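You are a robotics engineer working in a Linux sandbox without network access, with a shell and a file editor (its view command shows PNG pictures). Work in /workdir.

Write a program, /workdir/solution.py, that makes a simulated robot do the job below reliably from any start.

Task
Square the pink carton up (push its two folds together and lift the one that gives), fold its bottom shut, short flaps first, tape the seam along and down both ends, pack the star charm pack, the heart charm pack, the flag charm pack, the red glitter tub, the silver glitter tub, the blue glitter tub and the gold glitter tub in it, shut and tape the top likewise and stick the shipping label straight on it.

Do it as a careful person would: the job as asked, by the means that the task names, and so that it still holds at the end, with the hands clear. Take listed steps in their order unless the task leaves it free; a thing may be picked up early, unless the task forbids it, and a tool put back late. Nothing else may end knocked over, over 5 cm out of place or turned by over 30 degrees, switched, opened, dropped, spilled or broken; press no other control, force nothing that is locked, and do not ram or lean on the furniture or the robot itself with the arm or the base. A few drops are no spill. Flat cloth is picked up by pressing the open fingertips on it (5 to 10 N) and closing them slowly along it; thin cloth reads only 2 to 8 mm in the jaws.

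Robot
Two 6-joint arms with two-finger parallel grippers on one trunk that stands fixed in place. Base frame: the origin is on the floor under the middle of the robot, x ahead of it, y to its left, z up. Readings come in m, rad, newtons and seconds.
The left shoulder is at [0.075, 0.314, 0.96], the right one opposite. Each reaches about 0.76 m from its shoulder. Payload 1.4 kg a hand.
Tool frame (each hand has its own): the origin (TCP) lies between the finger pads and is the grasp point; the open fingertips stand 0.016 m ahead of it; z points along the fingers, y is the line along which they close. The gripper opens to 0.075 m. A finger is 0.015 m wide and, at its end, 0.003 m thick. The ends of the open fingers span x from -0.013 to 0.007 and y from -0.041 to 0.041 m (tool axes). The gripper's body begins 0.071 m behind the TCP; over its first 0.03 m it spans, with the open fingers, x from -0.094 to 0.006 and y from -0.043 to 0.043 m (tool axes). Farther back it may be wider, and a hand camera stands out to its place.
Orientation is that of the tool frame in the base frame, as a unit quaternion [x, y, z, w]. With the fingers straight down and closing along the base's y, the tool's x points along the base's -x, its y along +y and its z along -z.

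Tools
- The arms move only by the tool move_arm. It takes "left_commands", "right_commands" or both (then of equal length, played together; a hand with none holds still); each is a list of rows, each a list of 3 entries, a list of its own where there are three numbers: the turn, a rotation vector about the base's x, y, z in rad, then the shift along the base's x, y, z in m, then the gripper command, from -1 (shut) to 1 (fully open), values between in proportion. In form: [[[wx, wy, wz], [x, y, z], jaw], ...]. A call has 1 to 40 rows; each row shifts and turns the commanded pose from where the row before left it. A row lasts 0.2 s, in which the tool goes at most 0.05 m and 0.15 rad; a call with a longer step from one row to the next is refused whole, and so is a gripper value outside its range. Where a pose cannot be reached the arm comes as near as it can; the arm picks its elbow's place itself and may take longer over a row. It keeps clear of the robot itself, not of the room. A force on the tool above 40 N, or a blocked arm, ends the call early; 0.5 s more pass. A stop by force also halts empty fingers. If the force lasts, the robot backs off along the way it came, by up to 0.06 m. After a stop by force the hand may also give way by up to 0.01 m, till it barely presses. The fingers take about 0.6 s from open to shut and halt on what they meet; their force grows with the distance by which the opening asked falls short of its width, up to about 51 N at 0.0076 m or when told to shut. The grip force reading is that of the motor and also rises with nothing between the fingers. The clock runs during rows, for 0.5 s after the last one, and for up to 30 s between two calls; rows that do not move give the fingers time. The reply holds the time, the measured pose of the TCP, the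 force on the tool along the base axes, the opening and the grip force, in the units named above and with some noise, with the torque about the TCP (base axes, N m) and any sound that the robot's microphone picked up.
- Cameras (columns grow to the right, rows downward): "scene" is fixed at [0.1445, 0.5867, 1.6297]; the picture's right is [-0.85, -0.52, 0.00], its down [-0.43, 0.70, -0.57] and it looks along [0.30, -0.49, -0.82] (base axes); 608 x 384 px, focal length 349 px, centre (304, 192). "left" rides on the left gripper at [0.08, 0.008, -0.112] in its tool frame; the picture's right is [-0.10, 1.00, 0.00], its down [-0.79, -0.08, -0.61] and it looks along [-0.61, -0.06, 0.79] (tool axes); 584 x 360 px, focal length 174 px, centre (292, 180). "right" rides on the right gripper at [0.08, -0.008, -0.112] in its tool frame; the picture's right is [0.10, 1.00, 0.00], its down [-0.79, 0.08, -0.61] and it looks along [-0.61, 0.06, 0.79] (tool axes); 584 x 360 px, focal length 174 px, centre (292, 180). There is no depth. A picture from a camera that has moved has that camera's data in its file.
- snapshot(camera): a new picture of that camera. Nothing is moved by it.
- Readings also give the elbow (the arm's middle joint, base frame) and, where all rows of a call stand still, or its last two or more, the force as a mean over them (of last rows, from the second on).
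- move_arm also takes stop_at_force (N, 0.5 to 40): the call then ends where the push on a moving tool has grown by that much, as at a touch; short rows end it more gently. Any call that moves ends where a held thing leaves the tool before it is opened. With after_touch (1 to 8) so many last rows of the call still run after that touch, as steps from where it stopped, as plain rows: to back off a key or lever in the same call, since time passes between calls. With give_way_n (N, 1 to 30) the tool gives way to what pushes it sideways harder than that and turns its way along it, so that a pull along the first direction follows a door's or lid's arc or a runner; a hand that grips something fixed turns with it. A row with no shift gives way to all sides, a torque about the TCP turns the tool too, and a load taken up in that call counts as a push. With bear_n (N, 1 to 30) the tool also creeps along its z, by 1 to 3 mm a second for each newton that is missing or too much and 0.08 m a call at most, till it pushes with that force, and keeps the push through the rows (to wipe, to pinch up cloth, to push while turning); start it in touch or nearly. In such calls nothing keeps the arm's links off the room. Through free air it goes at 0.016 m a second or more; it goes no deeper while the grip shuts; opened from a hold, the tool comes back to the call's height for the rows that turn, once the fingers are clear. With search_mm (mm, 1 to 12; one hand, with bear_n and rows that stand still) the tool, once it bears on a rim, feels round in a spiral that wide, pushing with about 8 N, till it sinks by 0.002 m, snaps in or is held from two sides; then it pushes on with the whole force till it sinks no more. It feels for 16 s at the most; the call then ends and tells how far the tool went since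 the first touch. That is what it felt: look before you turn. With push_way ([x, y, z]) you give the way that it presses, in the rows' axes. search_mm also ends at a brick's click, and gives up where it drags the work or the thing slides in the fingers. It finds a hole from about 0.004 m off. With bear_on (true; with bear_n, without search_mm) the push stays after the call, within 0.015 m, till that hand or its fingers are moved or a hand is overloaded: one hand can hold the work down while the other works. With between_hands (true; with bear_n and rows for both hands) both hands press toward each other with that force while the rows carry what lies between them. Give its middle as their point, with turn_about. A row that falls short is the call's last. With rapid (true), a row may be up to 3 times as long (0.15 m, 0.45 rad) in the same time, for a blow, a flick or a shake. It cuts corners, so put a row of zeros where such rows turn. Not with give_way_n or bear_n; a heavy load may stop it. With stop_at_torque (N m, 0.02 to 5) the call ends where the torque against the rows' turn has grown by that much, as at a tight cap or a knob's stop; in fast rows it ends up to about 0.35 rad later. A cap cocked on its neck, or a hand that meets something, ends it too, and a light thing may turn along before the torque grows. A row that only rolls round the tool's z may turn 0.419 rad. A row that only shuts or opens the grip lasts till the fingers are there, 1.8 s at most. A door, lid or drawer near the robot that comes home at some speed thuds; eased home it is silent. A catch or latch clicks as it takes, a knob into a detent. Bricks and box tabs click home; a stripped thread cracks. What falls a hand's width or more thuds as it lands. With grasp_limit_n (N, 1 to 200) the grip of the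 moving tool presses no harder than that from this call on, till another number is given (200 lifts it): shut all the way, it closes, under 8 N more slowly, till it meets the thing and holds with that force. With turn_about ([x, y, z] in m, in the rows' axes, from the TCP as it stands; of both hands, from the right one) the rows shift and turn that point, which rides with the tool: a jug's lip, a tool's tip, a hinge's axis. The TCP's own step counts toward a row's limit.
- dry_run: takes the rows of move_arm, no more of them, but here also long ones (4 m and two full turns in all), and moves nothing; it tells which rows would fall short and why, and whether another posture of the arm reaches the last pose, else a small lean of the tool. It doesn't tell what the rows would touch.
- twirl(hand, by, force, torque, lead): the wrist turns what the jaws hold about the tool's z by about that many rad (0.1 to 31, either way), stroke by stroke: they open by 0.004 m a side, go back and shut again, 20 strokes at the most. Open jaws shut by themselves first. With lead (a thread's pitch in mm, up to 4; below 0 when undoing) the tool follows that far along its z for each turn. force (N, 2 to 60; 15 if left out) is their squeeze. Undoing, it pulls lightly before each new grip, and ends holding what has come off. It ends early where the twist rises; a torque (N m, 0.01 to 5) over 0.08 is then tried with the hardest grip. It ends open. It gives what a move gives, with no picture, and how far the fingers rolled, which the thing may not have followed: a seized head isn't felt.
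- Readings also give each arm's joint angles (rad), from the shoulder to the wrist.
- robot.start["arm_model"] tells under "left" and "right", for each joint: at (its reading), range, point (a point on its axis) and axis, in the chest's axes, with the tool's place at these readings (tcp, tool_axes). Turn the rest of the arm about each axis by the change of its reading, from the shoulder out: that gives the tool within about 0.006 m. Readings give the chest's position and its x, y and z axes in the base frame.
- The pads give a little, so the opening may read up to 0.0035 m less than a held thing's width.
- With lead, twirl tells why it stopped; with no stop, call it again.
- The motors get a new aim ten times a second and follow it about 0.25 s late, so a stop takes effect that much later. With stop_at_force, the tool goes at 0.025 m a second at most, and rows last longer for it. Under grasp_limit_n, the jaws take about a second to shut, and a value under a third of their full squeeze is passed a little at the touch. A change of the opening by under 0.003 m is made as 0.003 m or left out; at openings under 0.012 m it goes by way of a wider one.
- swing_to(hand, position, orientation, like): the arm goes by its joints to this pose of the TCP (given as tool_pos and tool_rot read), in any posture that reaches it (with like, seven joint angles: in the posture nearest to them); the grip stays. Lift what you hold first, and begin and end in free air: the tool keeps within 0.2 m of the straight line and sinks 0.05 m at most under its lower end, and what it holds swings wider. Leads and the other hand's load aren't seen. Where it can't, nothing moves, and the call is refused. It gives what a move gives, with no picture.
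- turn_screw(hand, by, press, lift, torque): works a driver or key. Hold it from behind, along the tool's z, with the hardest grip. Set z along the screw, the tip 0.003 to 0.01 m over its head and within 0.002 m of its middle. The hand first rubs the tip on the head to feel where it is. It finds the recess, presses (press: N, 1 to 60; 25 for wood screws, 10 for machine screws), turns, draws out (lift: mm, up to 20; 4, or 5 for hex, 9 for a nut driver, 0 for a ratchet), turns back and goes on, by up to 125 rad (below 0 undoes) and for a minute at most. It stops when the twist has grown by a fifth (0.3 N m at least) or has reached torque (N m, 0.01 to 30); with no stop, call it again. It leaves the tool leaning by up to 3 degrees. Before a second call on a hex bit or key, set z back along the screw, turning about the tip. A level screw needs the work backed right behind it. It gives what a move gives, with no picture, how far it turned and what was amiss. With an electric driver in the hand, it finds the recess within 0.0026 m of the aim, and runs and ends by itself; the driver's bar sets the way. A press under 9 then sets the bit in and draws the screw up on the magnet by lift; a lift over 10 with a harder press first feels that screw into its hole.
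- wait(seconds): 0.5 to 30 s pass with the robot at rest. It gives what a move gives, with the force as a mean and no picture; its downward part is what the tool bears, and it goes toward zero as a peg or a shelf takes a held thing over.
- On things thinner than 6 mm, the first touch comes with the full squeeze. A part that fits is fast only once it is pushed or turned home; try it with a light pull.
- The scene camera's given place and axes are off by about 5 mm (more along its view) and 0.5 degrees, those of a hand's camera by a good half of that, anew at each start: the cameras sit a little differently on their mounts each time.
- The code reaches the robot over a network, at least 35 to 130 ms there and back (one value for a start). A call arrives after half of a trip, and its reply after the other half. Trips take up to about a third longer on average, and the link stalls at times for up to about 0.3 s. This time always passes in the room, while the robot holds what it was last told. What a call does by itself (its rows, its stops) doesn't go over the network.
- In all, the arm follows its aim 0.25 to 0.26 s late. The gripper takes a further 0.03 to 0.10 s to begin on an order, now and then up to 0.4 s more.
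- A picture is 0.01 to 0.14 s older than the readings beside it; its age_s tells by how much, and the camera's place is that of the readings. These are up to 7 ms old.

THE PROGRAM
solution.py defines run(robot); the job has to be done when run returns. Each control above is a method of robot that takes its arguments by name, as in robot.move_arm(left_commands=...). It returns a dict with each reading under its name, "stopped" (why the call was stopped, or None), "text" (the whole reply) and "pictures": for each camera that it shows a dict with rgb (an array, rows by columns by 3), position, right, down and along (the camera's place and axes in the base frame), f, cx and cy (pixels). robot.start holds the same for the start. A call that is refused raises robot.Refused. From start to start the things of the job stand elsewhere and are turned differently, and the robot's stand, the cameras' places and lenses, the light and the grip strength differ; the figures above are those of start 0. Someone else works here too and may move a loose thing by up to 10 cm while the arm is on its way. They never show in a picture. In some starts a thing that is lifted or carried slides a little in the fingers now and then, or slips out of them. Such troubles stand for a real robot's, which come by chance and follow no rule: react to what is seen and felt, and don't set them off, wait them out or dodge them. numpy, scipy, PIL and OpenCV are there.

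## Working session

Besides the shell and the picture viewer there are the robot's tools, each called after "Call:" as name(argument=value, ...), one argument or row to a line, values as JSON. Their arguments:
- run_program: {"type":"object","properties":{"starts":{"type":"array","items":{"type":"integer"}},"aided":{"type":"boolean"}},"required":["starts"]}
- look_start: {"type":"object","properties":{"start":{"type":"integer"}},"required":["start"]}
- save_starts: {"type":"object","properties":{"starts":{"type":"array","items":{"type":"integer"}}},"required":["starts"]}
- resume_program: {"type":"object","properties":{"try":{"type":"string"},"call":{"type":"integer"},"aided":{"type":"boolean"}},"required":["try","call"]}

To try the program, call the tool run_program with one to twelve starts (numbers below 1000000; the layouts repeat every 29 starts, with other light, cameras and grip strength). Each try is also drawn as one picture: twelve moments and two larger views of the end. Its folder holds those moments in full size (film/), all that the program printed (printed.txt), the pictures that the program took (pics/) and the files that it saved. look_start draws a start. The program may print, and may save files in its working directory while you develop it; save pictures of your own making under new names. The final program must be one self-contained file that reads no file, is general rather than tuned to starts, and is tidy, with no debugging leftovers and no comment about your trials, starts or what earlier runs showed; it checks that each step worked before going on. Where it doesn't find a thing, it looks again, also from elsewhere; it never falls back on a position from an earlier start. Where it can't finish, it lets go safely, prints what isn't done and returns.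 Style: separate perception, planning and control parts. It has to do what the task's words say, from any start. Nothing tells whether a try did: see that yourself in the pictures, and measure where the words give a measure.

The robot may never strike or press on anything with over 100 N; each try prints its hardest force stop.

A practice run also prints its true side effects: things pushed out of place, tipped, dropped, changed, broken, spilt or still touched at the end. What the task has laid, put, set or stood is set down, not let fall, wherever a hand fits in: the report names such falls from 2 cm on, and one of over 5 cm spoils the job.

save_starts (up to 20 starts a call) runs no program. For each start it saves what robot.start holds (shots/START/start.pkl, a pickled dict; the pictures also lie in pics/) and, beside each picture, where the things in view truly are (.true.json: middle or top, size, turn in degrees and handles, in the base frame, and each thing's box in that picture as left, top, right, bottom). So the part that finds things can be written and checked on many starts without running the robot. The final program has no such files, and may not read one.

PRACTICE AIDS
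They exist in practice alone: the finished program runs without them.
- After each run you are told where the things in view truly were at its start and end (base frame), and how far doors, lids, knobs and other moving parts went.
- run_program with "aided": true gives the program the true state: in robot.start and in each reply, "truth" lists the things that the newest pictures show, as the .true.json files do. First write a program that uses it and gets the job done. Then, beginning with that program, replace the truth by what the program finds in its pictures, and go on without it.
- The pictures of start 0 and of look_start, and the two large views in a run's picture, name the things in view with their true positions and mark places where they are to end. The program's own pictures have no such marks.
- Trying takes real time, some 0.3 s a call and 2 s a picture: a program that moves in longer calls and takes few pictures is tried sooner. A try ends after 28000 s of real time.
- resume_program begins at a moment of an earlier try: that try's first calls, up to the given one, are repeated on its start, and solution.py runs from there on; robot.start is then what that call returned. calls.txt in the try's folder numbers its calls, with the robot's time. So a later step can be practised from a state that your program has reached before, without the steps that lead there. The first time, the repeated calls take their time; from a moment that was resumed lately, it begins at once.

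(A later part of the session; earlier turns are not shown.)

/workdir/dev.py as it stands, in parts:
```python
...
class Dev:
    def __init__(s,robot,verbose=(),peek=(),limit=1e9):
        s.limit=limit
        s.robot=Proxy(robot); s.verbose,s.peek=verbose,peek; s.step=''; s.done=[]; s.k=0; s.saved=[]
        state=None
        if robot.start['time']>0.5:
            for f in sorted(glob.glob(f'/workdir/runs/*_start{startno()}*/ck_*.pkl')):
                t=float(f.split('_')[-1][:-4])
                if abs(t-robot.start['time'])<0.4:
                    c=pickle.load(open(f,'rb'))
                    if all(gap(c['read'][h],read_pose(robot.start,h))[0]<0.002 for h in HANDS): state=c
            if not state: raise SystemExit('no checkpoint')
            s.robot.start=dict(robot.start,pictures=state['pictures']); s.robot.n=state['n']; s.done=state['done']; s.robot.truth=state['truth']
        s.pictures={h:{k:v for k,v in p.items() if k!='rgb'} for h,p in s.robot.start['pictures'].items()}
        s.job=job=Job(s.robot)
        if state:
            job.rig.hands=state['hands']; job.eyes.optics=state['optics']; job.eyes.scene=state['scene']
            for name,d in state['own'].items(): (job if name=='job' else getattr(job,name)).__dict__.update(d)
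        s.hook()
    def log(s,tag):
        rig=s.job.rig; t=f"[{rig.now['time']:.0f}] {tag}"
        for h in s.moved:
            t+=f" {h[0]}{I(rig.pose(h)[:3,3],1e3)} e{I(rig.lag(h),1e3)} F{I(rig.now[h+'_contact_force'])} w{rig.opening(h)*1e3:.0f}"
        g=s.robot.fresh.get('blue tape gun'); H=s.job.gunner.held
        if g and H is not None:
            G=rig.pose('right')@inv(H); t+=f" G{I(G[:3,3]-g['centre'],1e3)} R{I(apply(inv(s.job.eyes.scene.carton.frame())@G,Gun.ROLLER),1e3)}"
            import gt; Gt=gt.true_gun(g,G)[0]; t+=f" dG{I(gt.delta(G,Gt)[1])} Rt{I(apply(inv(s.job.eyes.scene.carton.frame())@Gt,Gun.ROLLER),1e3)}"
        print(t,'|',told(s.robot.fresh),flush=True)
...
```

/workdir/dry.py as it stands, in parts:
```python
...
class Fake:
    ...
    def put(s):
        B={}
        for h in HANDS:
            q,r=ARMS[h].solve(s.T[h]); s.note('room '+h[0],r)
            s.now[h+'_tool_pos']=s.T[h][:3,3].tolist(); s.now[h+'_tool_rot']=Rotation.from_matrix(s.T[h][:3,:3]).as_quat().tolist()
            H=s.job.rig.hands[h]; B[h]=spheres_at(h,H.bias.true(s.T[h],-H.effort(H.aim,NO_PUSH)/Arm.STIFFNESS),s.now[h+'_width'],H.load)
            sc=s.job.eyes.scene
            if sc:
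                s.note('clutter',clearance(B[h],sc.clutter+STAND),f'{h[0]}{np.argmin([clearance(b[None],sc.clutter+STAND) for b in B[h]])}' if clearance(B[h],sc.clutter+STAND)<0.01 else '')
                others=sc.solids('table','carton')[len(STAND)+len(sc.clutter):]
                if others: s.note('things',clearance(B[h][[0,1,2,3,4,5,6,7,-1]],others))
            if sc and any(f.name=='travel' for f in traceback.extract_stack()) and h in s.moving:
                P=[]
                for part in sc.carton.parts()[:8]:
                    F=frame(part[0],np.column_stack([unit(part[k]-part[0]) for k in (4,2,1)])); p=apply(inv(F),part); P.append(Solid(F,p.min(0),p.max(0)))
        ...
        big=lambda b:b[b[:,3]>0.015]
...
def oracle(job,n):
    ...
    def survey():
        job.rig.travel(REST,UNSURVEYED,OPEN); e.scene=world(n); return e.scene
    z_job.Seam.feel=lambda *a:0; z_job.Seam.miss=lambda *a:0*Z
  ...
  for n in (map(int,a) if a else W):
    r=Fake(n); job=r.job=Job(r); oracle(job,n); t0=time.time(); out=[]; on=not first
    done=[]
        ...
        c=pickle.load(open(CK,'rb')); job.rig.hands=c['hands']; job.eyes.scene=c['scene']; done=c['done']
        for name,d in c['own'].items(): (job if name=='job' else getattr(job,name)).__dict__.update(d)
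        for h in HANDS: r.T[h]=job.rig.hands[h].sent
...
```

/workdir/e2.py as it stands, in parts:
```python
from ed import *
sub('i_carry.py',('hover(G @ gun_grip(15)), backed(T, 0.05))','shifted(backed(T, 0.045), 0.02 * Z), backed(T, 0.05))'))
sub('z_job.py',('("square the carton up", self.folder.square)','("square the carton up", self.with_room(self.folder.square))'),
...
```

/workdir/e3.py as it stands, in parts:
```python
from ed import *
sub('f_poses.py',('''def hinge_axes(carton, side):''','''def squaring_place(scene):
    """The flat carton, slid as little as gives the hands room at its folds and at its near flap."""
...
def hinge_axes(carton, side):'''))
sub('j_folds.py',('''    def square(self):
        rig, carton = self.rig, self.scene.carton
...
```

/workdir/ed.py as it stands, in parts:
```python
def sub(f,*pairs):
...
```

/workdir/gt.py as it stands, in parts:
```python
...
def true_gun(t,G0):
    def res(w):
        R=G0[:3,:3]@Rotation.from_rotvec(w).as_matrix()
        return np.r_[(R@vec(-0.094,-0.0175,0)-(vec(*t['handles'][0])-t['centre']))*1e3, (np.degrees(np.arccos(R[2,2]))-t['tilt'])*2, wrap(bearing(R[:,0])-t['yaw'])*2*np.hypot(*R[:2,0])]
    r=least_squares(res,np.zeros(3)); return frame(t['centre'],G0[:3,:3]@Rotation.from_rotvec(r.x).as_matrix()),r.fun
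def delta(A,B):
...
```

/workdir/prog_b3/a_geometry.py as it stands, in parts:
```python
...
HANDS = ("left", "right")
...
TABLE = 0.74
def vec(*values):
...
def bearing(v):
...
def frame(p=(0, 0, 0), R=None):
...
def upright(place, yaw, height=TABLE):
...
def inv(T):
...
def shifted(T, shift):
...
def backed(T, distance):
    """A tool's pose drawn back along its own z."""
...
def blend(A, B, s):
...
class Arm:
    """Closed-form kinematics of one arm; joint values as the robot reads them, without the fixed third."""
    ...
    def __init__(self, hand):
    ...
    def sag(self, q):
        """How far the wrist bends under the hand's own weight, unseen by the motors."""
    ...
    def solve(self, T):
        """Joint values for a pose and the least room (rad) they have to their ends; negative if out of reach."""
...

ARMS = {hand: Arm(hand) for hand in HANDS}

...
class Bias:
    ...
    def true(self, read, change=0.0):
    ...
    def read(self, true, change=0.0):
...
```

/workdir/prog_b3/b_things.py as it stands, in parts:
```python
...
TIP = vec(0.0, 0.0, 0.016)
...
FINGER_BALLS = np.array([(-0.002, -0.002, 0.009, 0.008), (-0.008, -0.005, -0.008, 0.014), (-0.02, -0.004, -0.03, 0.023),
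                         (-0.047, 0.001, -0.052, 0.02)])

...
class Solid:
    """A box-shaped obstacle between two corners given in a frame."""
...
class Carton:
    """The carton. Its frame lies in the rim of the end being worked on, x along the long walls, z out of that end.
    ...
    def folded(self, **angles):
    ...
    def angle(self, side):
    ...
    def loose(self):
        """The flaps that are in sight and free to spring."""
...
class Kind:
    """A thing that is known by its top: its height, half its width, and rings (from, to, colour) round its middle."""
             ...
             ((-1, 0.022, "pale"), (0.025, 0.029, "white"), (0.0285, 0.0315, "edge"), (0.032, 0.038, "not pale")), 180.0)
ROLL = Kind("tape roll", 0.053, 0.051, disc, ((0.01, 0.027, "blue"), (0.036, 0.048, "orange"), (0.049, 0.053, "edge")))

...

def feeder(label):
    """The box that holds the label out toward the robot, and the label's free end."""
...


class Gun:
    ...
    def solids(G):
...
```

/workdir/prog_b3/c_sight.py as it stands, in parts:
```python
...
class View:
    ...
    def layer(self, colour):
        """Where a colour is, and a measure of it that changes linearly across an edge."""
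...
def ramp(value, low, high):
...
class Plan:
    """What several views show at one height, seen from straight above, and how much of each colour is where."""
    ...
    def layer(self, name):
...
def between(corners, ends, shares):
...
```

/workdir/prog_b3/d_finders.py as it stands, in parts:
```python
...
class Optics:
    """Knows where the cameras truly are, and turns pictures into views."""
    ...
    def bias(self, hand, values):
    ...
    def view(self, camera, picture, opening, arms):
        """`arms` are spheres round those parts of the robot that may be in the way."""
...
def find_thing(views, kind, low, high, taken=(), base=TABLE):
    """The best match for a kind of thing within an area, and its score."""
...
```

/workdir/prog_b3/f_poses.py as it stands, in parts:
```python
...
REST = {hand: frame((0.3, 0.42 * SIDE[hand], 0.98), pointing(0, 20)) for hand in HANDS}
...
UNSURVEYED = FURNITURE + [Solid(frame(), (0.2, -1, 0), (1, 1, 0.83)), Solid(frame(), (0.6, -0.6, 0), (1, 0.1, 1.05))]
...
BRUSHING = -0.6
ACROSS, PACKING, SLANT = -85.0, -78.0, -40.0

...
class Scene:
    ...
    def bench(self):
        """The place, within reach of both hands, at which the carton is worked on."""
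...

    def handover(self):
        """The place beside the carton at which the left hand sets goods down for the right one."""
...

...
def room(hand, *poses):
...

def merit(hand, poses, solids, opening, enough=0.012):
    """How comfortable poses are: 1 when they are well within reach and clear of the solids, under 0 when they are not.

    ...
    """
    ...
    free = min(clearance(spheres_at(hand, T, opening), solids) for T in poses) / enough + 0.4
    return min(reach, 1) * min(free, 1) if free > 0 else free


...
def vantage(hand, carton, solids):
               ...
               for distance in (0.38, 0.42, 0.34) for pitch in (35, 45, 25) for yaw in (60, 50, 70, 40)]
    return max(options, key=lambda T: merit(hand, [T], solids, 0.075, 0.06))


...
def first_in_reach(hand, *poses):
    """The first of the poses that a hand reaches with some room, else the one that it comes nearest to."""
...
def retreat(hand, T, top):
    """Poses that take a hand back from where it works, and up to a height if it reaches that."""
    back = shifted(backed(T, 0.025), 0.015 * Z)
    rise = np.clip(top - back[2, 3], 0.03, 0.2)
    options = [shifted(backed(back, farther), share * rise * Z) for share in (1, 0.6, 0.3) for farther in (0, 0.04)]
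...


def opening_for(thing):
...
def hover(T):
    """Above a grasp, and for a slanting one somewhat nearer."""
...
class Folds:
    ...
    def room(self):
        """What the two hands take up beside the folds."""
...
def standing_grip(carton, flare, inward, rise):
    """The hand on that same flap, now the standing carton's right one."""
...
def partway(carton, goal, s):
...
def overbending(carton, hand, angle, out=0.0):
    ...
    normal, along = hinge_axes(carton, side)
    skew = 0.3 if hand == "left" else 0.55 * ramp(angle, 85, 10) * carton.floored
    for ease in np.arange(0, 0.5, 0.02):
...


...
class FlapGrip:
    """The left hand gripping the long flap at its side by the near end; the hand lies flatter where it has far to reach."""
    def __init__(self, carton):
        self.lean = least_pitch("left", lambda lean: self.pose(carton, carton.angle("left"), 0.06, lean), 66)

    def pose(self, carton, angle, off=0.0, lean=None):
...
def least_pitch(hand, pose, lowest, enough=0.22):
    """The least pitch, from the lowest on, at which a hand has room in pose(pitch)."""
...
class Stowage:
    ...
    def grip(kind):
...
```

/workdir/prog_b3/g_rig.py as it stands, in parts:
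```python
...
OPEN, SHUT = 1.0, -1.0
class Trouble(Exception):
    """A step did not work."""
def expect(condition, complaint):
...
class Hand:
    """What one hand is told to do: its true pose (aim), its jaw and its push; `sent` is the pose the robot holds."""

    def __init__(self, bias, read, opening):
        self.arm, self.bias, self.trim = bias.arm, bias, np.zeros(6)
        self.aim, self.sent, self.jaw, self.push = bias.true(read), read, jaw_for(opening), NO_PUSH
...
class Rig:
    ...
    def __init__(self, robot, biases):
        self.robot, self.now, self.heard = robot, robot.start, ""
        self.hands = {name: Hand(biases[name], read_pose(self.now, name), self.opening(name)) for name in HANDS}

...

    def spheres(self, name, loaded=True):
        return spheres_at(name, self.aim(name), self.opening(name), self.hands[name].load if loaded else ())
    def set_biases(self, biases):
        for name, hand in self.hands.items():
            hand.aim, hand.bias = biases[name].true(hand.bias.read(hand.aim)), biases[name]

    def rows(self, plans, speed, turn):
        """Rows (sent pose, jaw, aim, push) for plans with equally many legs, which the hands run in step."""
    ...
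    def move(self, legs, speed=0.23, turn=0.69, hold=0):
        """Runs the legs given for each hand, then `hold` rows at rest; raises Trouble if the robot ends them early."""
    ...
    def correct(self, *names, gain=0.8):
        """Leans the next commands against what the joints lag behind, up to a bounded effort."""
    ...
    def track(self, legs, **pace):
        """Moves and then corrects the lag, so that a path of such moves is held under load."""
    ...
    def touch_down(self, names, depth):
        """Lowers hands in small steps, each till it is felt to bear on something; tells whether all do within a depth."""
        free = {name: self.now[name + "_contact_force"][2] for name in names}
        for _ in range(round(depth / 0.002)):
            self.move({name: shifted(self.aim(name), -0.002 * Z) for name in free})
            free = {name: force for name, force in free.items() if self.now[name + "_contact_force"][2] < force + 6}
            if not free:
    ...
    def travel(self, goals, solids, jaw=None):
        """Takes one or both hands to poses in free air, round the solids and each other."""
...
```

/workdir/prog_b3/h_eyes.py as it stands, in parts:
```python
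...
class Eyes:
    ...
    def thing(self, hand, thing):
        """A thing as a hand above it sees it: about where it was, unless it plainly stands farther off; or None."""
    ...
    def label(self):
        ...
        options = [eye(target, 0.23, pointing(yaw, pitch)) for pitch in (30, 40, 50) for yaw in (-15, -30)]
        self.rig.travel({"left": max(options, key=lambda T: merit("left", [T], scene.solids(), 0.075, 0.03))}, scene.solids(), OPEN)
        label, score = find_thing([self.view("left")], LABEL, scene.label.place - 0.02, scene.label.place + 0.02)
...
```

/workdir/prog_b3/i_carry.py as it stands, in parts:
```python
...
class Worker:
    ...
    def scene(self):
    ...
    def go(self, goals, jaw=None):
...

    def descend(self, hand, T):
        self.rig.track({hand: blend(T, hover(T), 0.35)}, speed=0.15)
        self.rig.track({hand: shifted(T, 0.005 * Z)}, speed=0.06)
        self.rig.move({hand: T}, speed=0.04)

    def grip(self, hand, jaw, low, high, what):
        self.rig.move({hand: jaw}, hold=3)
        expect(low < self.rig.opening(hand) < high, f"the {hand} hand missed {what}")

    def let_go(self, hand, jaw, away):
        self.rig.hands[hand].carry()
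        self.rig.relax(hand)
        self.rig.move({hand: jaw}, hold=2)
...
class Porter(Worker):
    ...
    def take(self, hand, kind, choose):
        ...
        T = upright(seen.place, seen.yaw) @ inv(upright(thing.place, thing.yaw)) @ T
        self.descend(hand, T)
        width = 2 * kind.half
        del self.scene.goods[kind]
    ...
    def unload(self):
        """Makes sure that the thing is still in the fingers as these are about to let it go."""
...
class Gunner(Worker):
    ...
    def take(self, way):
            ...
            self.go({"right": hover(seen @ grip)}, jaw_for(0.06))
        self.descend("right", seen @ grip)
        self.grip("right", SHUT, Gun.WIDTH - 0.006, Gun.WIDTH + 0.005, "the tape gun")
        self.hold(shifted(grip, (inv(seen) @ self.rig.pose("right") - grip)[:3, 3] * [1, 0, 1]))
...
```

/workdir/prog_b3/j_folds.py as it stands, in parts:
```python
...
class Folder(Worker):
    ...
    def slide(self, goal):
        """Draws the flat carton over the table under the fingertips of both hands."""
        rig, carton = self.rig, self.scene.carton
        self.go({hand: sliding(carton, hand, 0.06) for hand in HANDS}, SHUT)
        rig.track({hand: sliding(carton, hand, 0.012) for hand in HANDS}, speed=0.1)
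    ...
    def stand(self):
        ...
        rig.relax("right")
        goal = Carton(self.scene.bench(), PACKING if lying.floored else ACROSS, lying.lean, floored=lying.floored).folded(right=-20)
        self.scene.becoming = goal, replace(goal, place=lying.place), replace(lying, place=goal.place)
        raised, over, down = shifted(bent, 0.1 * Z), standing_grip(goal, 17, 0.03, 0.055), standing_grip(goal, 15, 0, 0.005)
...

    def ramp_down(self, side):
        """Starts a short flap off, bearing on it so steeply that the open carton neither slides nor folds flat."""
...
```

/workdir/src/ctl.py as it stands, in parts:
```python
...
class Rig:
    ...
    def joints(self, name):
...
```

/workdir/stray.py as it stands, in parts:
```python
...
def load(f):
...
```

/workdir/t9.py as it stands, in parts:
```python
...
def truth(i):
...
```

```bash
cd /workdir; sed -n 1,82p prog/d_finders.py; grep -n "class Plan" -A62 prog/c_sight.py
```

```text
from c_sight import *
from scipy.linalg import block_diag
from scipy.ndimage import maximum_filter1d

# ---------------------------------------------------------------------------------------------------------------------
# Perception: calibrating the arms on the flat carton, and finding the things of the job
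# ---------------------------------------------------------------------------------------------------------------------


def spread(*deviations):
    return np.diag(np.hstack(deviations) ** 2)


class Optics:
    """Knows where the cameras truly are, and turns pictures into views."""

    # The readings are close to the truth in the middle of the work space; most of their error is in the wrist.
    MIDDLE = vec(0.05, 0.62, 1.52, 0.98, 1.53, 0.2)
    OFFSETS, OFFSET_SPREAD = vec(0, 0.009, 0.006, 0, 0, 0), vec(0.01, 0.007, 0.009, 0.045, 0.03, 0.045)

    def __init__(self, pictures, tools):
        self.given = {hand: inv(tools[hand]) @ camera_pose(pictures[hand]) for hand in HANDS}
        self.biases = {hand: self.bias(hand, np.r_[self.OFFSETS, np.zeros(9)]) for hand in HANDS}
        self.scene = np.eye(4)

    def bias(self, hand, values):
        arm = ARMS[hand]
        error = arm.pose(self.MIDDLE + values[:6] + arm.sag(self.MIDDLE))[:3, 3] - arm.pose(self.MIDDLE)[:3, 3]
        return Bias(arm, self.given[hand] @ twist(values[9:]), values[:6], values[6:9] - error)

    def view(self, camera, picture, opening, arms):
        """`arms` are spheres round those parts of the robot that may be in the way."""
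        view = View(camera, picture)
        self.place(view)
        view.hide_balls(arms)
        if camera in HANDS:
            view.hide(hand_parts(opening), view.pose @ inv(self.biases[camera].mount))
        return view

    def place(self, view):
        if view.camera in HANDS:
            bias = self.biases[view.camera]
            view.pose = bias.true(view.given @ inv(self.given[view.camera])) @ bias.mount
        else:
            view.pose = view.given @ self.scene

    def fit_mount(self, hand, views):
        """The camera's place on the tool, from the outline of the open fingers."""
        bare = [view.above_row(205) for view in views if view.camera == hand]
        fingers = {"black": finger_parts(0.075)}
        return fit_outline(lambda x: (fingers, [self.given[hand] @ twist(x)] * len(bare)), np.zeros(6),
                           spread([0.003] * 3, [0.004] * 3), bare, (14, 7, 3, 2), (1e-5, 1e-5))

    def calibrate(self, views, carton):
        """Fits the errors of both arms and all cameras to many views of the flat carton."""
        start = [*carton.place, np.radians(carton.yaw), *np.zeros(6)]
        priors = [spread(0.02, 0.02, 0.05, 0.005, 0.005, 0.008, [0.009] * 3)]
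        for hand in HANDS:
            mount = self.fit_mount(hand, views)
            start += [*self.OFFSETS, 0, 0, 0, *mount.values]
            priors += [spread(self.OFFSET_SPREAD, [0.0025] * 3), mount.covariance + spread([0.001] * 3, [0.005] * 3)]
        joints = {}
        for view in views:
            if view.camera in HANDS:
                q = ARMS[view.camera].solve(view.given @ inv(self.given[view.camera]))[0]
                joints[view] = q + ARMS[view.camera].sag(q)

        def model(x):
            self.biases = {hand: self.bias(hand, values) for hand, values in zip(HANDS, x[9:].reshape(2, 15))}
            self.scene, poses = twist(x[3:9]), []
            for view in views:
                bias = self.biases.get(view.camera)
                poses.append(shifted(bias.arm.pose(joints[view] + bias.offsets), bias.shift) @ bias.mount if bias
                             else view.given @ self.scene)
            return {"lit pink": replace(carton, place=x[:2], yaw=np.degrees(x[2])).upper_face()}, poses

        fit = fit_outline(model, np.array(start), block_diag(*priors), views, (30, 30, 20, 12, 7, 4, 3, 3))
        for view, pose in zip(views, model(fit.values)[1]):
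            view.pose = pose
        return replace(carton, place=fit.values[:2], yaw=np.degrees(fit.values[2])), fit.agreement


132:class Plan:
133-    """What several views show at one height, seen from straight above, and how much of each colour is where."""
134-
135-    def __init__(self, views, low, high, height, step):
136-        self.points, self.step = grid(low, high, height, step), step
137-        total, weights = np.full(self.points.shape, 1e-6), np.full(self.points.shape[:2], 1e-6)
138-        for view in views:
139-            rgb, seen = view.lookup(self.points)
140-            ray = view.pose[:3, 3] - self.points
141-            weight = seen * (ray[..., 2].clip(0) / (ray * ray).sum(2)) ** 3
142-            total += rgb * (weight / view.table_grey())[..., None]
143-            weights += weight
144-        self.seen, self.rgb = weights > 0.002, np.float32(total / weights[..., None])
145-        log = np.log(self.rgb + 0.03)
146-        red, blue, light = log[..., 0] - log[..., 1], log[..., 2] - log[..., 1], self.rgb.mean(2)
147-        around = cv2.medianBlur(np.uint8(100 * light.clip(0.75, 1.2)), 2 * round(0.05 / step) + 1) / 100
148-        light, tint = light / around, np.hypot(red, blue)
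149-        slopes = [cv2.Sobel(cv2.GaussianBlur(np.log(self.rgb + 0.15), (0, 0), 0.001 / step), -1, *way) / (8 * step)
150-                  for way in ((1, 0), (0, 1))]
151-        self.layers = {
152-            "edge": ramp(np.linalg.norm(np.dstack(slopes), axis=2), 20, 120),
153-            "teal": ramp(red, -0.1, -0.3) * ramp(abs(blue), 0.35, 0.2) * ramp(light, 0.3, 0.5),
154-            "red": ramp(red, 0.25, 0.6) * ramp(abs(blue), 0.6, 0.35) * ramp(self.rgb[..., 0], 0.4, 0.6),
155-            "blue": ramp(blue, 0.1, 0.3) * ramp(red, -0.05, -0.2) * ramp(self.rgb[..., 2], 0.25, 0.4),
156-            "yellow": ramp(blue, -0.15, -0.45) * ramp(red, 0.4, 0.28) * ramp(light, 0.6, 0.85),
157-            "orange": ramp(blue, -0.3, -0.6) * ramp(red, 0.25, 0.4),
158-            "cream": ramp(blue, -0.03, -0.09) * ramp(tint, 0.45, 0.3) * ramp(light, 0.95, 1.15),
159-            "white": ramp(tint, 0.3, 0.15) * ramp(light, 1.0, 1.25),
160-            "pale": ramp(light, 0.9, 1.2),
161-            "charcoal": ramp(light, 0.9, 0.6) * ramp(light, 0.1, 0.22) * ramp(red, 0.7, 0.4),
162-            "wood": ramp(red - blue, 0.25, 0.45) * ramp(blue, -0.1, -0.2),
163-            "table": ramp(tint, 0.22, 0.14) * ramp(red - blue, 0.09, 0.04) * ramp(light, 0.45, 0.6)}
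164-
165-    def layer(self, name):
166-        values = 1 - self.layers[name[4:]] if name.startswith("not ") else self.layers[name]
167-        return np.float32(values * self.seen)
168-
169-    def match(self, zones, shape, yaws, taken=()):
170-        """The place and yaw at which rings of given colours fit best, and the score, from 0 to 1.
171-
172-        A zone is (inner size, outer size, colour); shape(u, v) is the size of the ring that a point lies on.
173-        """
174-        span = np.arange(-round(0.065 / self.step), round(0.065 / self.step) + 1) * self.step
175-        x, y = np.meshgrid(span, span, indexing="ij")
176-        free = np.ones(self.seen.shape, bool)
177-        for place in taken:
178-            free &= np.linalg.norm(self.points[..., :2] - place, axis=2) > 0.033
179-        scores = []
180-        for yaw in yaws:
181-            size, score = shape(x * cos(yaw) + y * sin(yaw), y * cos(yaw) - x * sin(yaw)), free * 1.0
182-            for inner, outer, colour in zones:
183-                ring = np.float32(ramp(size, inner - self.step / 2, inner + self.step / 2) *
184-                                  ramp(size, outer + self.step / 2, outer - self.step / 2))
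185-                share = cv2.filter2D(self.layer(colour), -1, ring / ring.sum(), borderType=cv2.BORDER_CONSTANT)
186-                score = score * share.clip(0) ** (1 / len(zones))
187-            scores.append(score)
188-        k, row, column = np.unravel_index(np.argmax(scores), np.shape(scores))
189-        return self.points[row, column, :2], yaws[k], scores[k][row, column]
190-
191-
192-def outline(view, parts, spacing=6.0):
193-    """Points on the joint outline of convex parts in the camera's frame: the two corners that each lies between,
194-    its share of the way from the first to the second, and the outward normal in the picture."""
```

```bash
cd /workdir; cat > e1.py <<'E'
from ed import *
sub('d_finders.py',("        arm = ARMS[hand]\n        error","        arm = Arm(hand)\n        error"),
 ("""                q = ARMS[view.camera].solve(view.given @ inv(self.given[view.camera]))[0]
                joints[view] = q + ARMS[view.camera].sag(q)""","""                arm = self.biases[view.camera].arm
                q = arm.solve(view.given @ inv(self.given[view.camera]))[0]
                joints[view] = q + arm.sag(q)"""))
sub('a_geometry.py',("ARMS = {hand: Arm(hand) for hand in HANDS}","# The arms as they are planned with: calibration moves their bases to where they truly are.\nARMS = {hand: Arm(hand) for hand in HANDS}"))
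sub('g_rig.py',("""    def __init__(self, bias, read, opening):
        self.arm, self.bias, self.trim = bias.arm, bias, np.zeros(6)""","""    def __init__(self, arm, bias, read, opening):
        self.arm, self.bias, self.trim = arm, bias, np.zeros(6)"""),
 ("Hand(biases[name], read_pose","Hand(ARMS[name], biases[name], read_pose"),
 ("            hand.aim, hand.bias = biases[name].true(hand.bias.read(hand.aim)), biases[name]\n",
  "            hand.aim, hand.bias = biases[name].true(hand.bias.read(hand.aim)), biases[name]\n            hand.arm.base = hand.bias.arm.base + hand.bias.shift\n"))
sub('b_things.py',("(-0.047, 0.001, -0.052, 0.02)])","(-0.047, 0.001, -0.052, 0.02), (-0.006, 0.006, -0.048, 0.017)])"))
sub('f_poses.py',("    return min(reach, 1) * min(free, 1) if free > 0 else free","    return min(reach, 1) * np.interp(free, [0, 1, 2.5], [0, 0.93, 1]) if free > 0 else free"),
 ("merit(hand, [T], solids, 0.075, 0.06))","merit(hand, [T], solids, 0.075, 0.02))"),
 ("""    back = shifted(backed(T, 0.025), 0.015 * Z)
""","""    back = first_in_reach(hand, *(shifted(backed(T, 0.025), vec(-nearer, 0, 0.015)) for nearer in (0, 0.015, 0.03)))
"""),
 ("ACROSS, PACKING, SLANT = -85.0, -78.0, -40.0","ACROSS, PACKING, SLANT = -80.5, -78.0, -40.0"),
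 ("0.55 * ramp(angle, 85, 10) * carton.floored","0.55 * ramp(angle, 85, 10) * max(carton.floored, ramp(carton.yaw, -88, -80))"))
sub('h_eyes.py',('merit("left", [T], scene.solids(), 0.075, 0.03)','merit("left", [T], scene.solids(), 0.075)'))
sub('i_carry.py',("""    def descend(self, hand, T):
        self.rig.track({hand: blend(T, hover(T), 0.35)}, speed=0.15)
        self.rig.track({hand: shifted(T, 0.005 * Z)}, speed=0.06)
        self.rig.move({hand: T}, speed=0.04)
""",'''    def descend(self, hand, T):
        """Lowers a hand to a pose, or till it is felt to bear on something; returns how far above the pose it has stayed."""
        rig = self.rig
        rig.track({hand: blend(T, hover(T), 0.35)}, speed=0.15)
        free = rig.bearing(hand)
        rig.move({hand: shifted(T, 0.005 * Z)}, speed=0.06)
        if rig.bearing(hand) > free + 12:
            return rig.pose(hand)[2, 3] - T[2, 3]
        rig.correct(hand)
        rig.move({hand: T}, speed=0.04)
        return 0.0
'''),
 ("        self.descend(hand, T)\n        width","        if self.descend(hand, T) > 0.006:\n            self.scene.clutter += fingertips(T, opening_for(seen))\n            raise Trouble(f\"something is in the way of the fingers at the {kind.name}\")\n        width"),
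 ("        self.descend(hand, T)\n        self.unload()","        expect(self.descend(hand, T) < 0.011, f\"something is in the way of the {thing.kind.name}\")\n        self.unload()"),
 ('        self.descend("right", seen @ grip)\n','        expect(self.descend("right", seen @ grip) < 0.009, "something is in the way of the fingers at the tape gun")\n'))
sub('f_poses.py',("def merit(hand",'''def fingertips(T, opening):
    """Small obstacles that keep the fingertips from where they are in a pose."""
    return [Solid(T @ frame(TIP + side * opening / 2 * Y), [-0.002] * 3, [0.002] * 3) for side in (1, -1)]


def merit(hand'''))
sub('g_rig.py',('''    def spheres(self''','''    def bearing(self, name):
        """The force with which a hand is pushed up."""
        return self.now[name + "_contact_force"][2]

    def spheres(self'''),
 ('{name: self.now[name + "_contact_force"][2] for name in names}','{name: self.bearing(name) for name in names}'),
 ('if self.now[name + "_contact_force"][2] < force + 6','if self.bearing(name) < force + 6'))
sub('g_rig.py',('def bearing(self','def support(self'),('self.bearing(','self.support('))
sub('i_carry.py',('rig.bearing(','rig.support('))
sub('j_folds.py',("""        goal = Carton(self.scene.bench(), PACKING if lying.floored else ACROSS, lying.lean, floored=lying.floored).folded(right=-20)
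""","""        goal = self.scene.upright(lying)
"""),
("""    def ramp_down(""",'''    def draw_back(self):
        """Draws the standing carton back to where it was stood, by the flap at the right hand's side."""
        rig, carton = self.rig, self.scene.carton
        stood = self.scene.upright(carton)
        goal = replace(carton, place=stood.place, yaw=stood.yaw)

        def pose(share, rise):
            return standing_grip(partway(carton, goal, share), -carton.angle("right"), 0, rise)

        self.go({"left": REST["left"], "right": backed(pose(0, 0.005), 0.055)}, 0.0)
        rig.track({"right": pose(0, 0.005)}, speed=0.1)
        self.grip("right", SHUT, 0.0005, 0.008, "the long flap")
        self.scene.becoming = (goal,)
        for share in (0.3, 0.65, 1, 1):
            rig.track({"right": pose(share, 0.008)}, speed=0.07, turn=0.4)
        self.let_go("right", 0.0, backed(pose(1, 0.005), 0.055))
        self.eyes.carton(goal, loose=goal.loose())

    def ramp_down('''),
("""        rig, carton = self.rig, self.scene.carton
        goal = replace(carton, place=self.scene.bench() - [0, 0.012]""","""        if not FlapGrip(self.scene.carton).within_reach:
            self.draw_back()
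        rig, carton = self.rig, self.scene.carton
        goal = replace(carton, place=self.scene.bench() - [0, 0.012]"""))
sub('f_poses.py',("""        self.lean = least_pitch("left", lambda lean: self.pose(carton, carton.angle("left"), 0.06, lean), 66)
""","""        self.lean = least_pitch("left", lambda lean: self.pose(carton, carton.angle("left"), 0.06, lean), 66, 0.28)
        self.within_reach = room("left", self.pose(carton, carton.angle("left"), 0.06)) > 0.2
"""),
("""    def handover(self)""",'''    def upright(self, carton):
        """The carton as it is to be stood; without a floor somewhat nearer, as it creeps away while its flaps are folded."""
        place = self.bench() if carton.floored else np.minimum(self.bench(), 0.485)
        return Carton(place, PACKING if carton.floored else ACROSS, carton.lean, floored=carton.floored).folded(right=-20)

    def handover(self)'''))
sub('f_poses.py',('def upright(self','def stood(self')); sub('j_folds.py',('scene.upright(','scene.stood('))
sub('./dev.py',("            import gt; Gt=gt.true_gun(g,G)[0]; t+=","            import gt; Gt=gt.true_gun(g,G)[0]; t+="),
 ("            job.rig.hands=state['hands'];","            job.rig.hands=state['hands']\n            for h in HANDS: ARMS[h].base=job.rig.hands[h].arm.base; job.rig.hands[h].arm=ARMS[h]\n            pass;"))
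sub('./gt.py',("r=least_squares(res,np.zeros(3)); return frame(t['centre'],G0[:3,:3]@Rotation.from_rotvec(r.x).as_matrix()),r.fun",
 "\n    try: r=least_squares(res,np.zeros(3)); return frame(t['centre'],G0[:3,:3]@Rotation.from_rotvec(r.x).as_matrix()),r.fun\n    except Exception: return G0,0"))
sub('./dry.py',("q,r=ARMS[h].solve(s.T[h]); s.note","q,r=Arm(h).solve(s.T[h]); s.note"),
 ("job.rig.travel(REST,UNSURVEYED,OPEN); e.scene","job.rig.travel(REST,UNSURVEYED,OPEN); o4=np.radians(float(os.environ.get('OFF4',0))); job.rig.set_biases({h:e.optics.bias(h,np.r_[Optics.OFFSETS+[0,0,0,o4,0,0],np.zeros(9)]) for h in HANDS}); e.scene"),
 ("        for name,d in c['own'].items()","        for h in HANDS: job.rig.hands[h].arm=ARMS[h]\n        job.rig.set_biases({h:job.rig.hands[h].bias for h in HANDS})\n        for name,d in c['own'].items()"),
 ("    r=Fake(n); job=r.job","    for h in HANDS: ARMS[h].base=Arm(h).base\n    r=Fake(n); job=r.job"))
E
python3 e1.py; cat gt.py | head -14; grep -n "ACROSS" prog/*.py | cut -c1-160; grep -n "def survey_table" -A48 prog/d_finders.py
```

```text
import sys,pickle; sys.path.insert(0,'/workdir/prog')
from z_job import *
from scipy.optimize import least_squares
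np.set_printoptions(precision=3,suppress=True,linewidth=200)
def true_gun(t,G0):
    def res(w):
        R=G0[:3,:3]@Rotation.from_rotvec(w).as_matrix()
        return np.r_[(R@vec(-0.094,-0.0175,0)-(vec(*t['handles'][0])-t['centre']))*1e3, (np.degrees(np.arccos(R[2,2]))-t['tilt'])*2, wrap(bearing(R[:,0])-t['yaw'])*2*np.hypot(*R[:2,0])]
    
    try: r=least_squares(res,np.zeros(3)); return frame(t['centre'],G0[:3,:3]@Rotation.from_rotvec(r.x).as_matrix()),r.fun
    except Exception: return G0,0
def delta(A,B):
    D=inv(A)@B; return np.round(D[:3,3]*1e3,1),np.round(np.degrees(rotvec(D[:3,:3])),1)
class Refused(Exception): pass
prog/f_poses.py:22:ACROSS, PACKING, SLANT = -80.5, -78.0, -40.0
prog/f_poses.py:55:        return Carton(place, PACKING if carton.floored else ACROSS, carton.lean, floored=carton.floored).folded(right=-20)
prog/j_folds.py:9:    """Works on the open carton. Short flaps are folded while it stands ACROSS the table, long ones at a SLANT."""
prog/k_turn.py:64:        self.drag(pinch, replace(scene.carton, place=scene.bench(), yaw=ACROSS))
prog/k_turn.py:66:        lying = Carton(vec(max(0.48, scene.front + 0.17), carton.place[1]), ACROSS, -carton.lean, standing=False, floored=True)
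prog/k_turn.py:67:        foot = replace(carton, place=lying.place - (WALL / 2 + FLAP + SHORT / 2 + BOARD) * vec(-sin(ACROSS), cos(ACROSS)))
204:def survey_table(views, known):
205-    """The x of the table's front edge, the y of its left one, and boxes round what stands on it besides the known solids."""
206-    plan = Plan(views, *TABLE_AREA, TABLE, 0.004)
207-    wood = plan.layer("wood")[:, 70:-70].mean(1)
208-    front = plan.points[np.flatnonzero(wood[:80] > 0.5 * wood.max()).max(), 0, 0] + plan.step
209-    strip = np.log(plan.rgb[abs(plan.points[:, 0, 0] - front - 0.18) < 0.15] + 0.03)
210-    step = np.linalg.norm(np.median(strip[:, 2:] - strip[:, :-2], 0), axis=1)
211-    side = plan.points[0, 1 + (step * (plan.points[0, 1:-1, 1] > 0.25)).argmax(), 1]
212-    cover = np.minimum(plan.layer("not table"), Plan(views, *TABLE_AREA, TABLE + 0.05, plan.step).layer("not table"))
213-    taken = (cv2.blur(cover, (3, 3)) > 0.4) & (abs(plan.points[..., 0] - front - 0.225) < 0.205) & (plan.points[..., 1] < side)
214-    for solid in known:
215-        taken &= solid.distance(plan.points) > 0.012 + min(0.06, 1.1 * (solid.corners()[:, 2].max() - TABLE))
216-    taken = cv2.morphologyEx(np.uint8(taken), cv2.MORPH_CLOSE, np.ones((3, 3)))
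217-    count, labels = cv2.connectedComponents(cv2.morphologyEx(taken, cv2.MORPH_OPEN, np.ones((5, 5))))
218-    solids = []
219-    for blob in (plan.points[labels == label] for label in range(1, count)):
220-        low, size = blob.min(0), np.ptp(blob, axis=0)
221-        if size[1] > 0.3 and low[0] > front + 0.3:
222-            solids.append(Solid(frame(low, rot(Y, 18)), (0, 0, 0), (0.1, size[1], 0.31)))
223-        elif len(blob) > 80:
224-            solids.append(Solid(frame(low), (0, 0, 0), size + (0.075 if low[1] > 0 else 0.1) * Z))
225-    return front, side, solids
```

```bash
cd /workdir; cat > e2.py <<'E'
from ed import *
sub('f_poses.py',("ACROSS, PACKING, SLANT = -80.5,","ACROSS, PACKING, SLANT = -85.0,"),
 ('''        """The carton as it is to be stood; without a floor somewhat nearer, as it creeps away while its flaps are folded."""
        place = self.bench() if carton.floored else np.minimum(self.bench(), 0.485)
        return Carton(place, PACKING if carton.floored else ACROSS, carton.lean, floored=carton.floored).folded(right=-20)
''','''        """The carton as it is to be stood. Without a floor it creeps away and turns a little while its flaps are folded."""
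        place, yaw = (self.bench(), PACKING) if carton.floored else (np.minimum(self.bench(), 0.485), ACROSS + 4.5)
        return Carton(place, yaw, carton.lean, floored=carton.floored).folded(right=-20)
'''))
sub('./gt.py',("\n    \n    try","\n    try"))
E
python3 e2.py; sed -n 173,183p prog/b_things.py; grep -n "def without" -B22 -A12 prog/c_sight.py; grep -n "def table_grey" -A14 prog/c_sight.py; grep -n "kind.half\|kind.height\|kind.symmetry" prog/*.py | cut -c1-170
```

```text
@dataclass(frozen=True)
class Thing:
    kind: Kind
    place: np.ndarray
    yaw: float = 0.0

    def solid(self):
        half = self.kind.half
        return Solid(upright(self.place, self.yaw), (-half, -half, 0), (half, half, self.kind.height))


54-    def pixels(self, local):
55-        return local[..., :2] / np.maximum(local[..., 2:], 2e-3) * self.f + self.centre
56-
57-    def project(self, points):
58-        return self.pixels(apply(inv(self.pose), points))
59-
60-    def silhouette(self, parts):
61-        """The mask of convex parts, given in the camera's frame."""
62-        mask = np.zeros(self.rgb.shape[:2], np.uint8)
63-        for part in parts:
64-            if part[:, 2].max() > 0.01:
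65-                hull = cv2.convexHull((self.pixels(part).clip(-2e4, 2e4) * 16).astype(np.int32))
66-                cv2.fillConvexPoly(mask, hull, 1, shift=4)
67-        return mask
68-
69-    def hide(self, parts, T=np.eye(4), margin=6):
70-        mask = self.silhouette([apply(inv(self.pose) @ T, part) for part in parts])
71-        self.clear[cv2.dilate(mask, np.ones((2 * margin + 1,) * 2, np.uint8)) > 0] = 0
72-
73-    def hide_balls(self, spheres):
74-        self.hide([ball[:3] + ball[3] * BALL for ball in spheres if apply(inv(self.pose), ball[:3])[2] > ball[3]], margin=1)
75-
76:    def without(self, parts):
77-        """A copy in which some convex parts hide what lies behind them."""
78-        other = copy.copy(self)
79-        other.clear = self.clear.copy()
80-        other.hide(parts, margin=2)
81-        return other
82-
83-    def above_row(self, row):
84-        """A copy in which all that lies above a row is in sight."""
85-        other = copy.copy(self)
86-        other.clear = np.zeros_like(self.clear)
87-        other.clear[2:row, 2:-2] = 1
88-        return other
95:    def table_grey(self):
96-        rgb, seen = self.lookup(grid((0.3, -0.7), (0.75, 0.4), TABLE, 0.01))
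97-        grey = seen & (rgb.min(2) > 0.85 * rgb.max(2)) & (rgb.min(2) > 60)
98-        return np.median(rgb[grey]) if grey.sum() > 20 else 160.0
99-
100-    def edges(self):
101-        if "edges" not in self.layers:
102-            green = np.log(self.rgb[..., 1] + 20)
103-            slope = np.hypot(cv2.Sobel(green, -1, 1, 0), cv2.Sobel(green, -1, 0, 1)) / 8
104-            self.layers["edges"] = cv2.GaussianBlur(np.float32(ramp(slope, 0.015, 0.1)), (0, 0), 1.0)
105-        return self.layers["edges"]
106-
107-    def layer(self, colour):
108-        """Where a colour is, and a measure of it that changes linearly across an edge."""
109-        if colour == "black":
prog/b_things.py:180:        half = self.kind.half
prog/b_things.py:181:        return Solid(upright(self.place, self.yaw), (-half, -half, 0), (half, half, self.kind.height))
prog/d_finders.py:87:        return np.arange(first, last, step) if kind.symmetry else [0.0]
prog/d_finders.py:89:    height, margin = base + kind.height, kind.half + 0.015
prog/d_finders.py:91:    place, yaw, _ = plan.match(kind.zones, kind.shape, yaws(-kind.symmetry / 2, kind.symmetry / 2, 9), taken)
prog/f_poses.py:134:    return min(2 * thing.kind.half + 0.024, 0.075)
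prog/f_poses.py:151:    yaws = sorted(wrap(thing.yaw + np.arange(0, 360, thing.kind.symmetry or 15)), key=lambda yaw: abs(yaw + 25 * SIDE[hand]))
prog/f_poses.py:155:        short = (thing.kind.half - 0.016) * (pitch > 45)
prog/f_poses.py:180:        for yaw in thing.yaw + np.arange(0, 360, thing.kind.symmetry or 15):
prog/f_poses.py:196:    return np.array([[*thing.place, TABLE + 0.02, thing.kind.half * (1.3 if thing.kind.symmetry else 1)]])
prog/f_poses.py:537:        return 0.025 if kind.symmetry else 0.029
prog/h_eyes.py:134:        turn = wrap(seen.yaw - thing.yaw, thing.kind.symmetry) if thing.kind.symmetry else 0.0
prog/i_carry.py:80:        width = 2 * kind.half
prog/i_carry.py:83:        self.rig.hands[hand].carry([(0, 0, 0.002, 1.3 * kind.half)], 0.3)
prog/i_carry.py:90:        return self.rig.opening(hand) > 2 * thing.kind.half - 0.0045
prog/m_pack.py:78:        rig.move({"right": jaw_for(2 * kind.half + 0.008)}, hold=2)
```

```bash
cd /workdir; cat > e3.py <<'E'
from ed import *
between('b_things.py','@dataclass(frozen=True)\nclass Thing:','def feeder','''@dataclass(frozen=True)
class Thing:
    """A thing on the table; one that has fallen over is known only as a lump of some size."""

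    kind: Kind
    place: np.ndarray
    yaw: float = 0.0
    fallen: bool = False

    @property
    def form(self):
        return LUMP if self.fallen else self.kind

    def widths(self):
        """What the fingers may find it to measure."""
        return (0.05, 0.04, 0.036, 0.026) if self.fallen else (2 * self.kind.half,)

    def solid(self):
        half, height = self.form.half, 0.05 if self.fallen else self.kind.height
        return Solid(upright(self.place, self.yaw), (-half, -half, 0), (half, half, height))


''')
sub('b_things.py',('ROLL = Kind("tape roll"','LUMP = Kind("lump", 0.021, 0.028, disc, ((-1, 0.01, "odd"), (0.01, 0.022, "odd"), (0.024, 0.036, "not odd"), (0.036, 0.046, "not odd")))\nROLL = Kind("tape roll"'))
sub('c_sight.py',('''* ramp(light, 0.45, 0.6)}
''','''* ramp(light, 0.45, 0.6)}
        self.layers["odd"] = np.maximum(ramp(abs(np.log(light.clip(0.01) / 0.85)), 0.25, 0.45), ramp(tint, 0.14, 0.22))
'''))
E
python3 e3.py; cat > t2.py <<'E'
import sys,glob,pickle; sys.path.insert(0,'/workdir/prog')
from z_job import *
import re
np.set_printoptions(precision=3,suppress=True,linewidth=200)
R={}; ims=[]
for s in (1,2,3,6,9,12,28):
    d=f'runs/060_start{s}'
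    for m in re.finditer(r'(\w+ \w+ (?:pack|tub)) \[(\d+)\] \((\d+),(-?\d+)\) s0\.[89]',open(d+'/printed.txt').read()):
        v=pickle.load(open(f'{d}/v{int(m[2]):03d}.pkl','rb')); p=vec(int(m[3]),int(m[4]))/1e3
        th,sc=find_thing([v],LUMP,p-0.02,p+0.02); R.setdefault(m[1],[]).append((*(th.place-p)*1e3,sc))
        if len(R[m[1]])%5==1:
            P=Plan([v],p-0.06,p+0.06,TABLE+0.021,0.001); ims.append(np.vstack([P.rgb*150,np.dstack([P.layer('odd')*255]*3)]).clip(0,255))
for k,r in R.items():
    r=np.array(r); e=np.hypot(r[:,0],r[:,1]); print(k,len(r),'err med %.0f p90 %.0f max %.0f'%(np.median(e),np.percentile(e,90),e.max()),'score min %.2f med %.2f'%(r[:,2].min(),np.median(r[:,2])))
ims=[cv2.resize(i,(120,240)) for i in ims[:24]]
while len(ims)%12: ims.append(ims[0]*0)
cv2.imwrite('v/a.png',np.vstack([np.hstack(ims[i:i+12]) for i in range(0,len(ims),12)])[...,::-1])
for ks in ([107],[108],[107,108,109],[106,107,108,109]):
    V=[pickle.load(open(f'runs/060_start12/v{k:03d}.pkl','rb')) for k in ks]; print(V[-1].truth.get('flag charm pack',{}).get('centre'),find_thing(V,LUMP,vec(0.35,0.07),vec(0.45,0.15))[0].place,find_thing(V,LUMP,vec(0.35,0.07),vec(0.45,0.15))[1])
E
python3 t2.py
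```

```text
star charm pack 29 err med 15 p90 29 max 33 score min 0.72 med 0.81
red glitter tub 24 err med 6 p90 11 max 32 score min 0.71 med 0.88
flag charm pack 21 err med 12 p90 35 max 39 score min 0.68 med 0.83
heart charm pack 25 err med 9 p90 19 max 39 score min 0.70 med 0.82
gold glitter tub 23 err med 10 p90 23 max 29 score min 0.79 med 0.90
silver glitter tub 21 err med 4 p90 27 max 31 score min 0.73 med 0.82
blue glitter tub 18 err med 10 p90 19 max 34 score min 0.73 med 0.90
[0.406, 0.111, 0.765] [0.39  0.114] 0.8584780054115149
[0.406, 0.111, 0.765] [0.414 0.111] 0.8480770788165025
None [0.416 0.109] 0.8318337133848347
None [0.416 0.109] 0.8323117052685499[ WARN:0@3.152] global loadsave.cpp:1063 imwrite_ Unsupported depth image for selected encoder is fallbacked to CV_8U.
```

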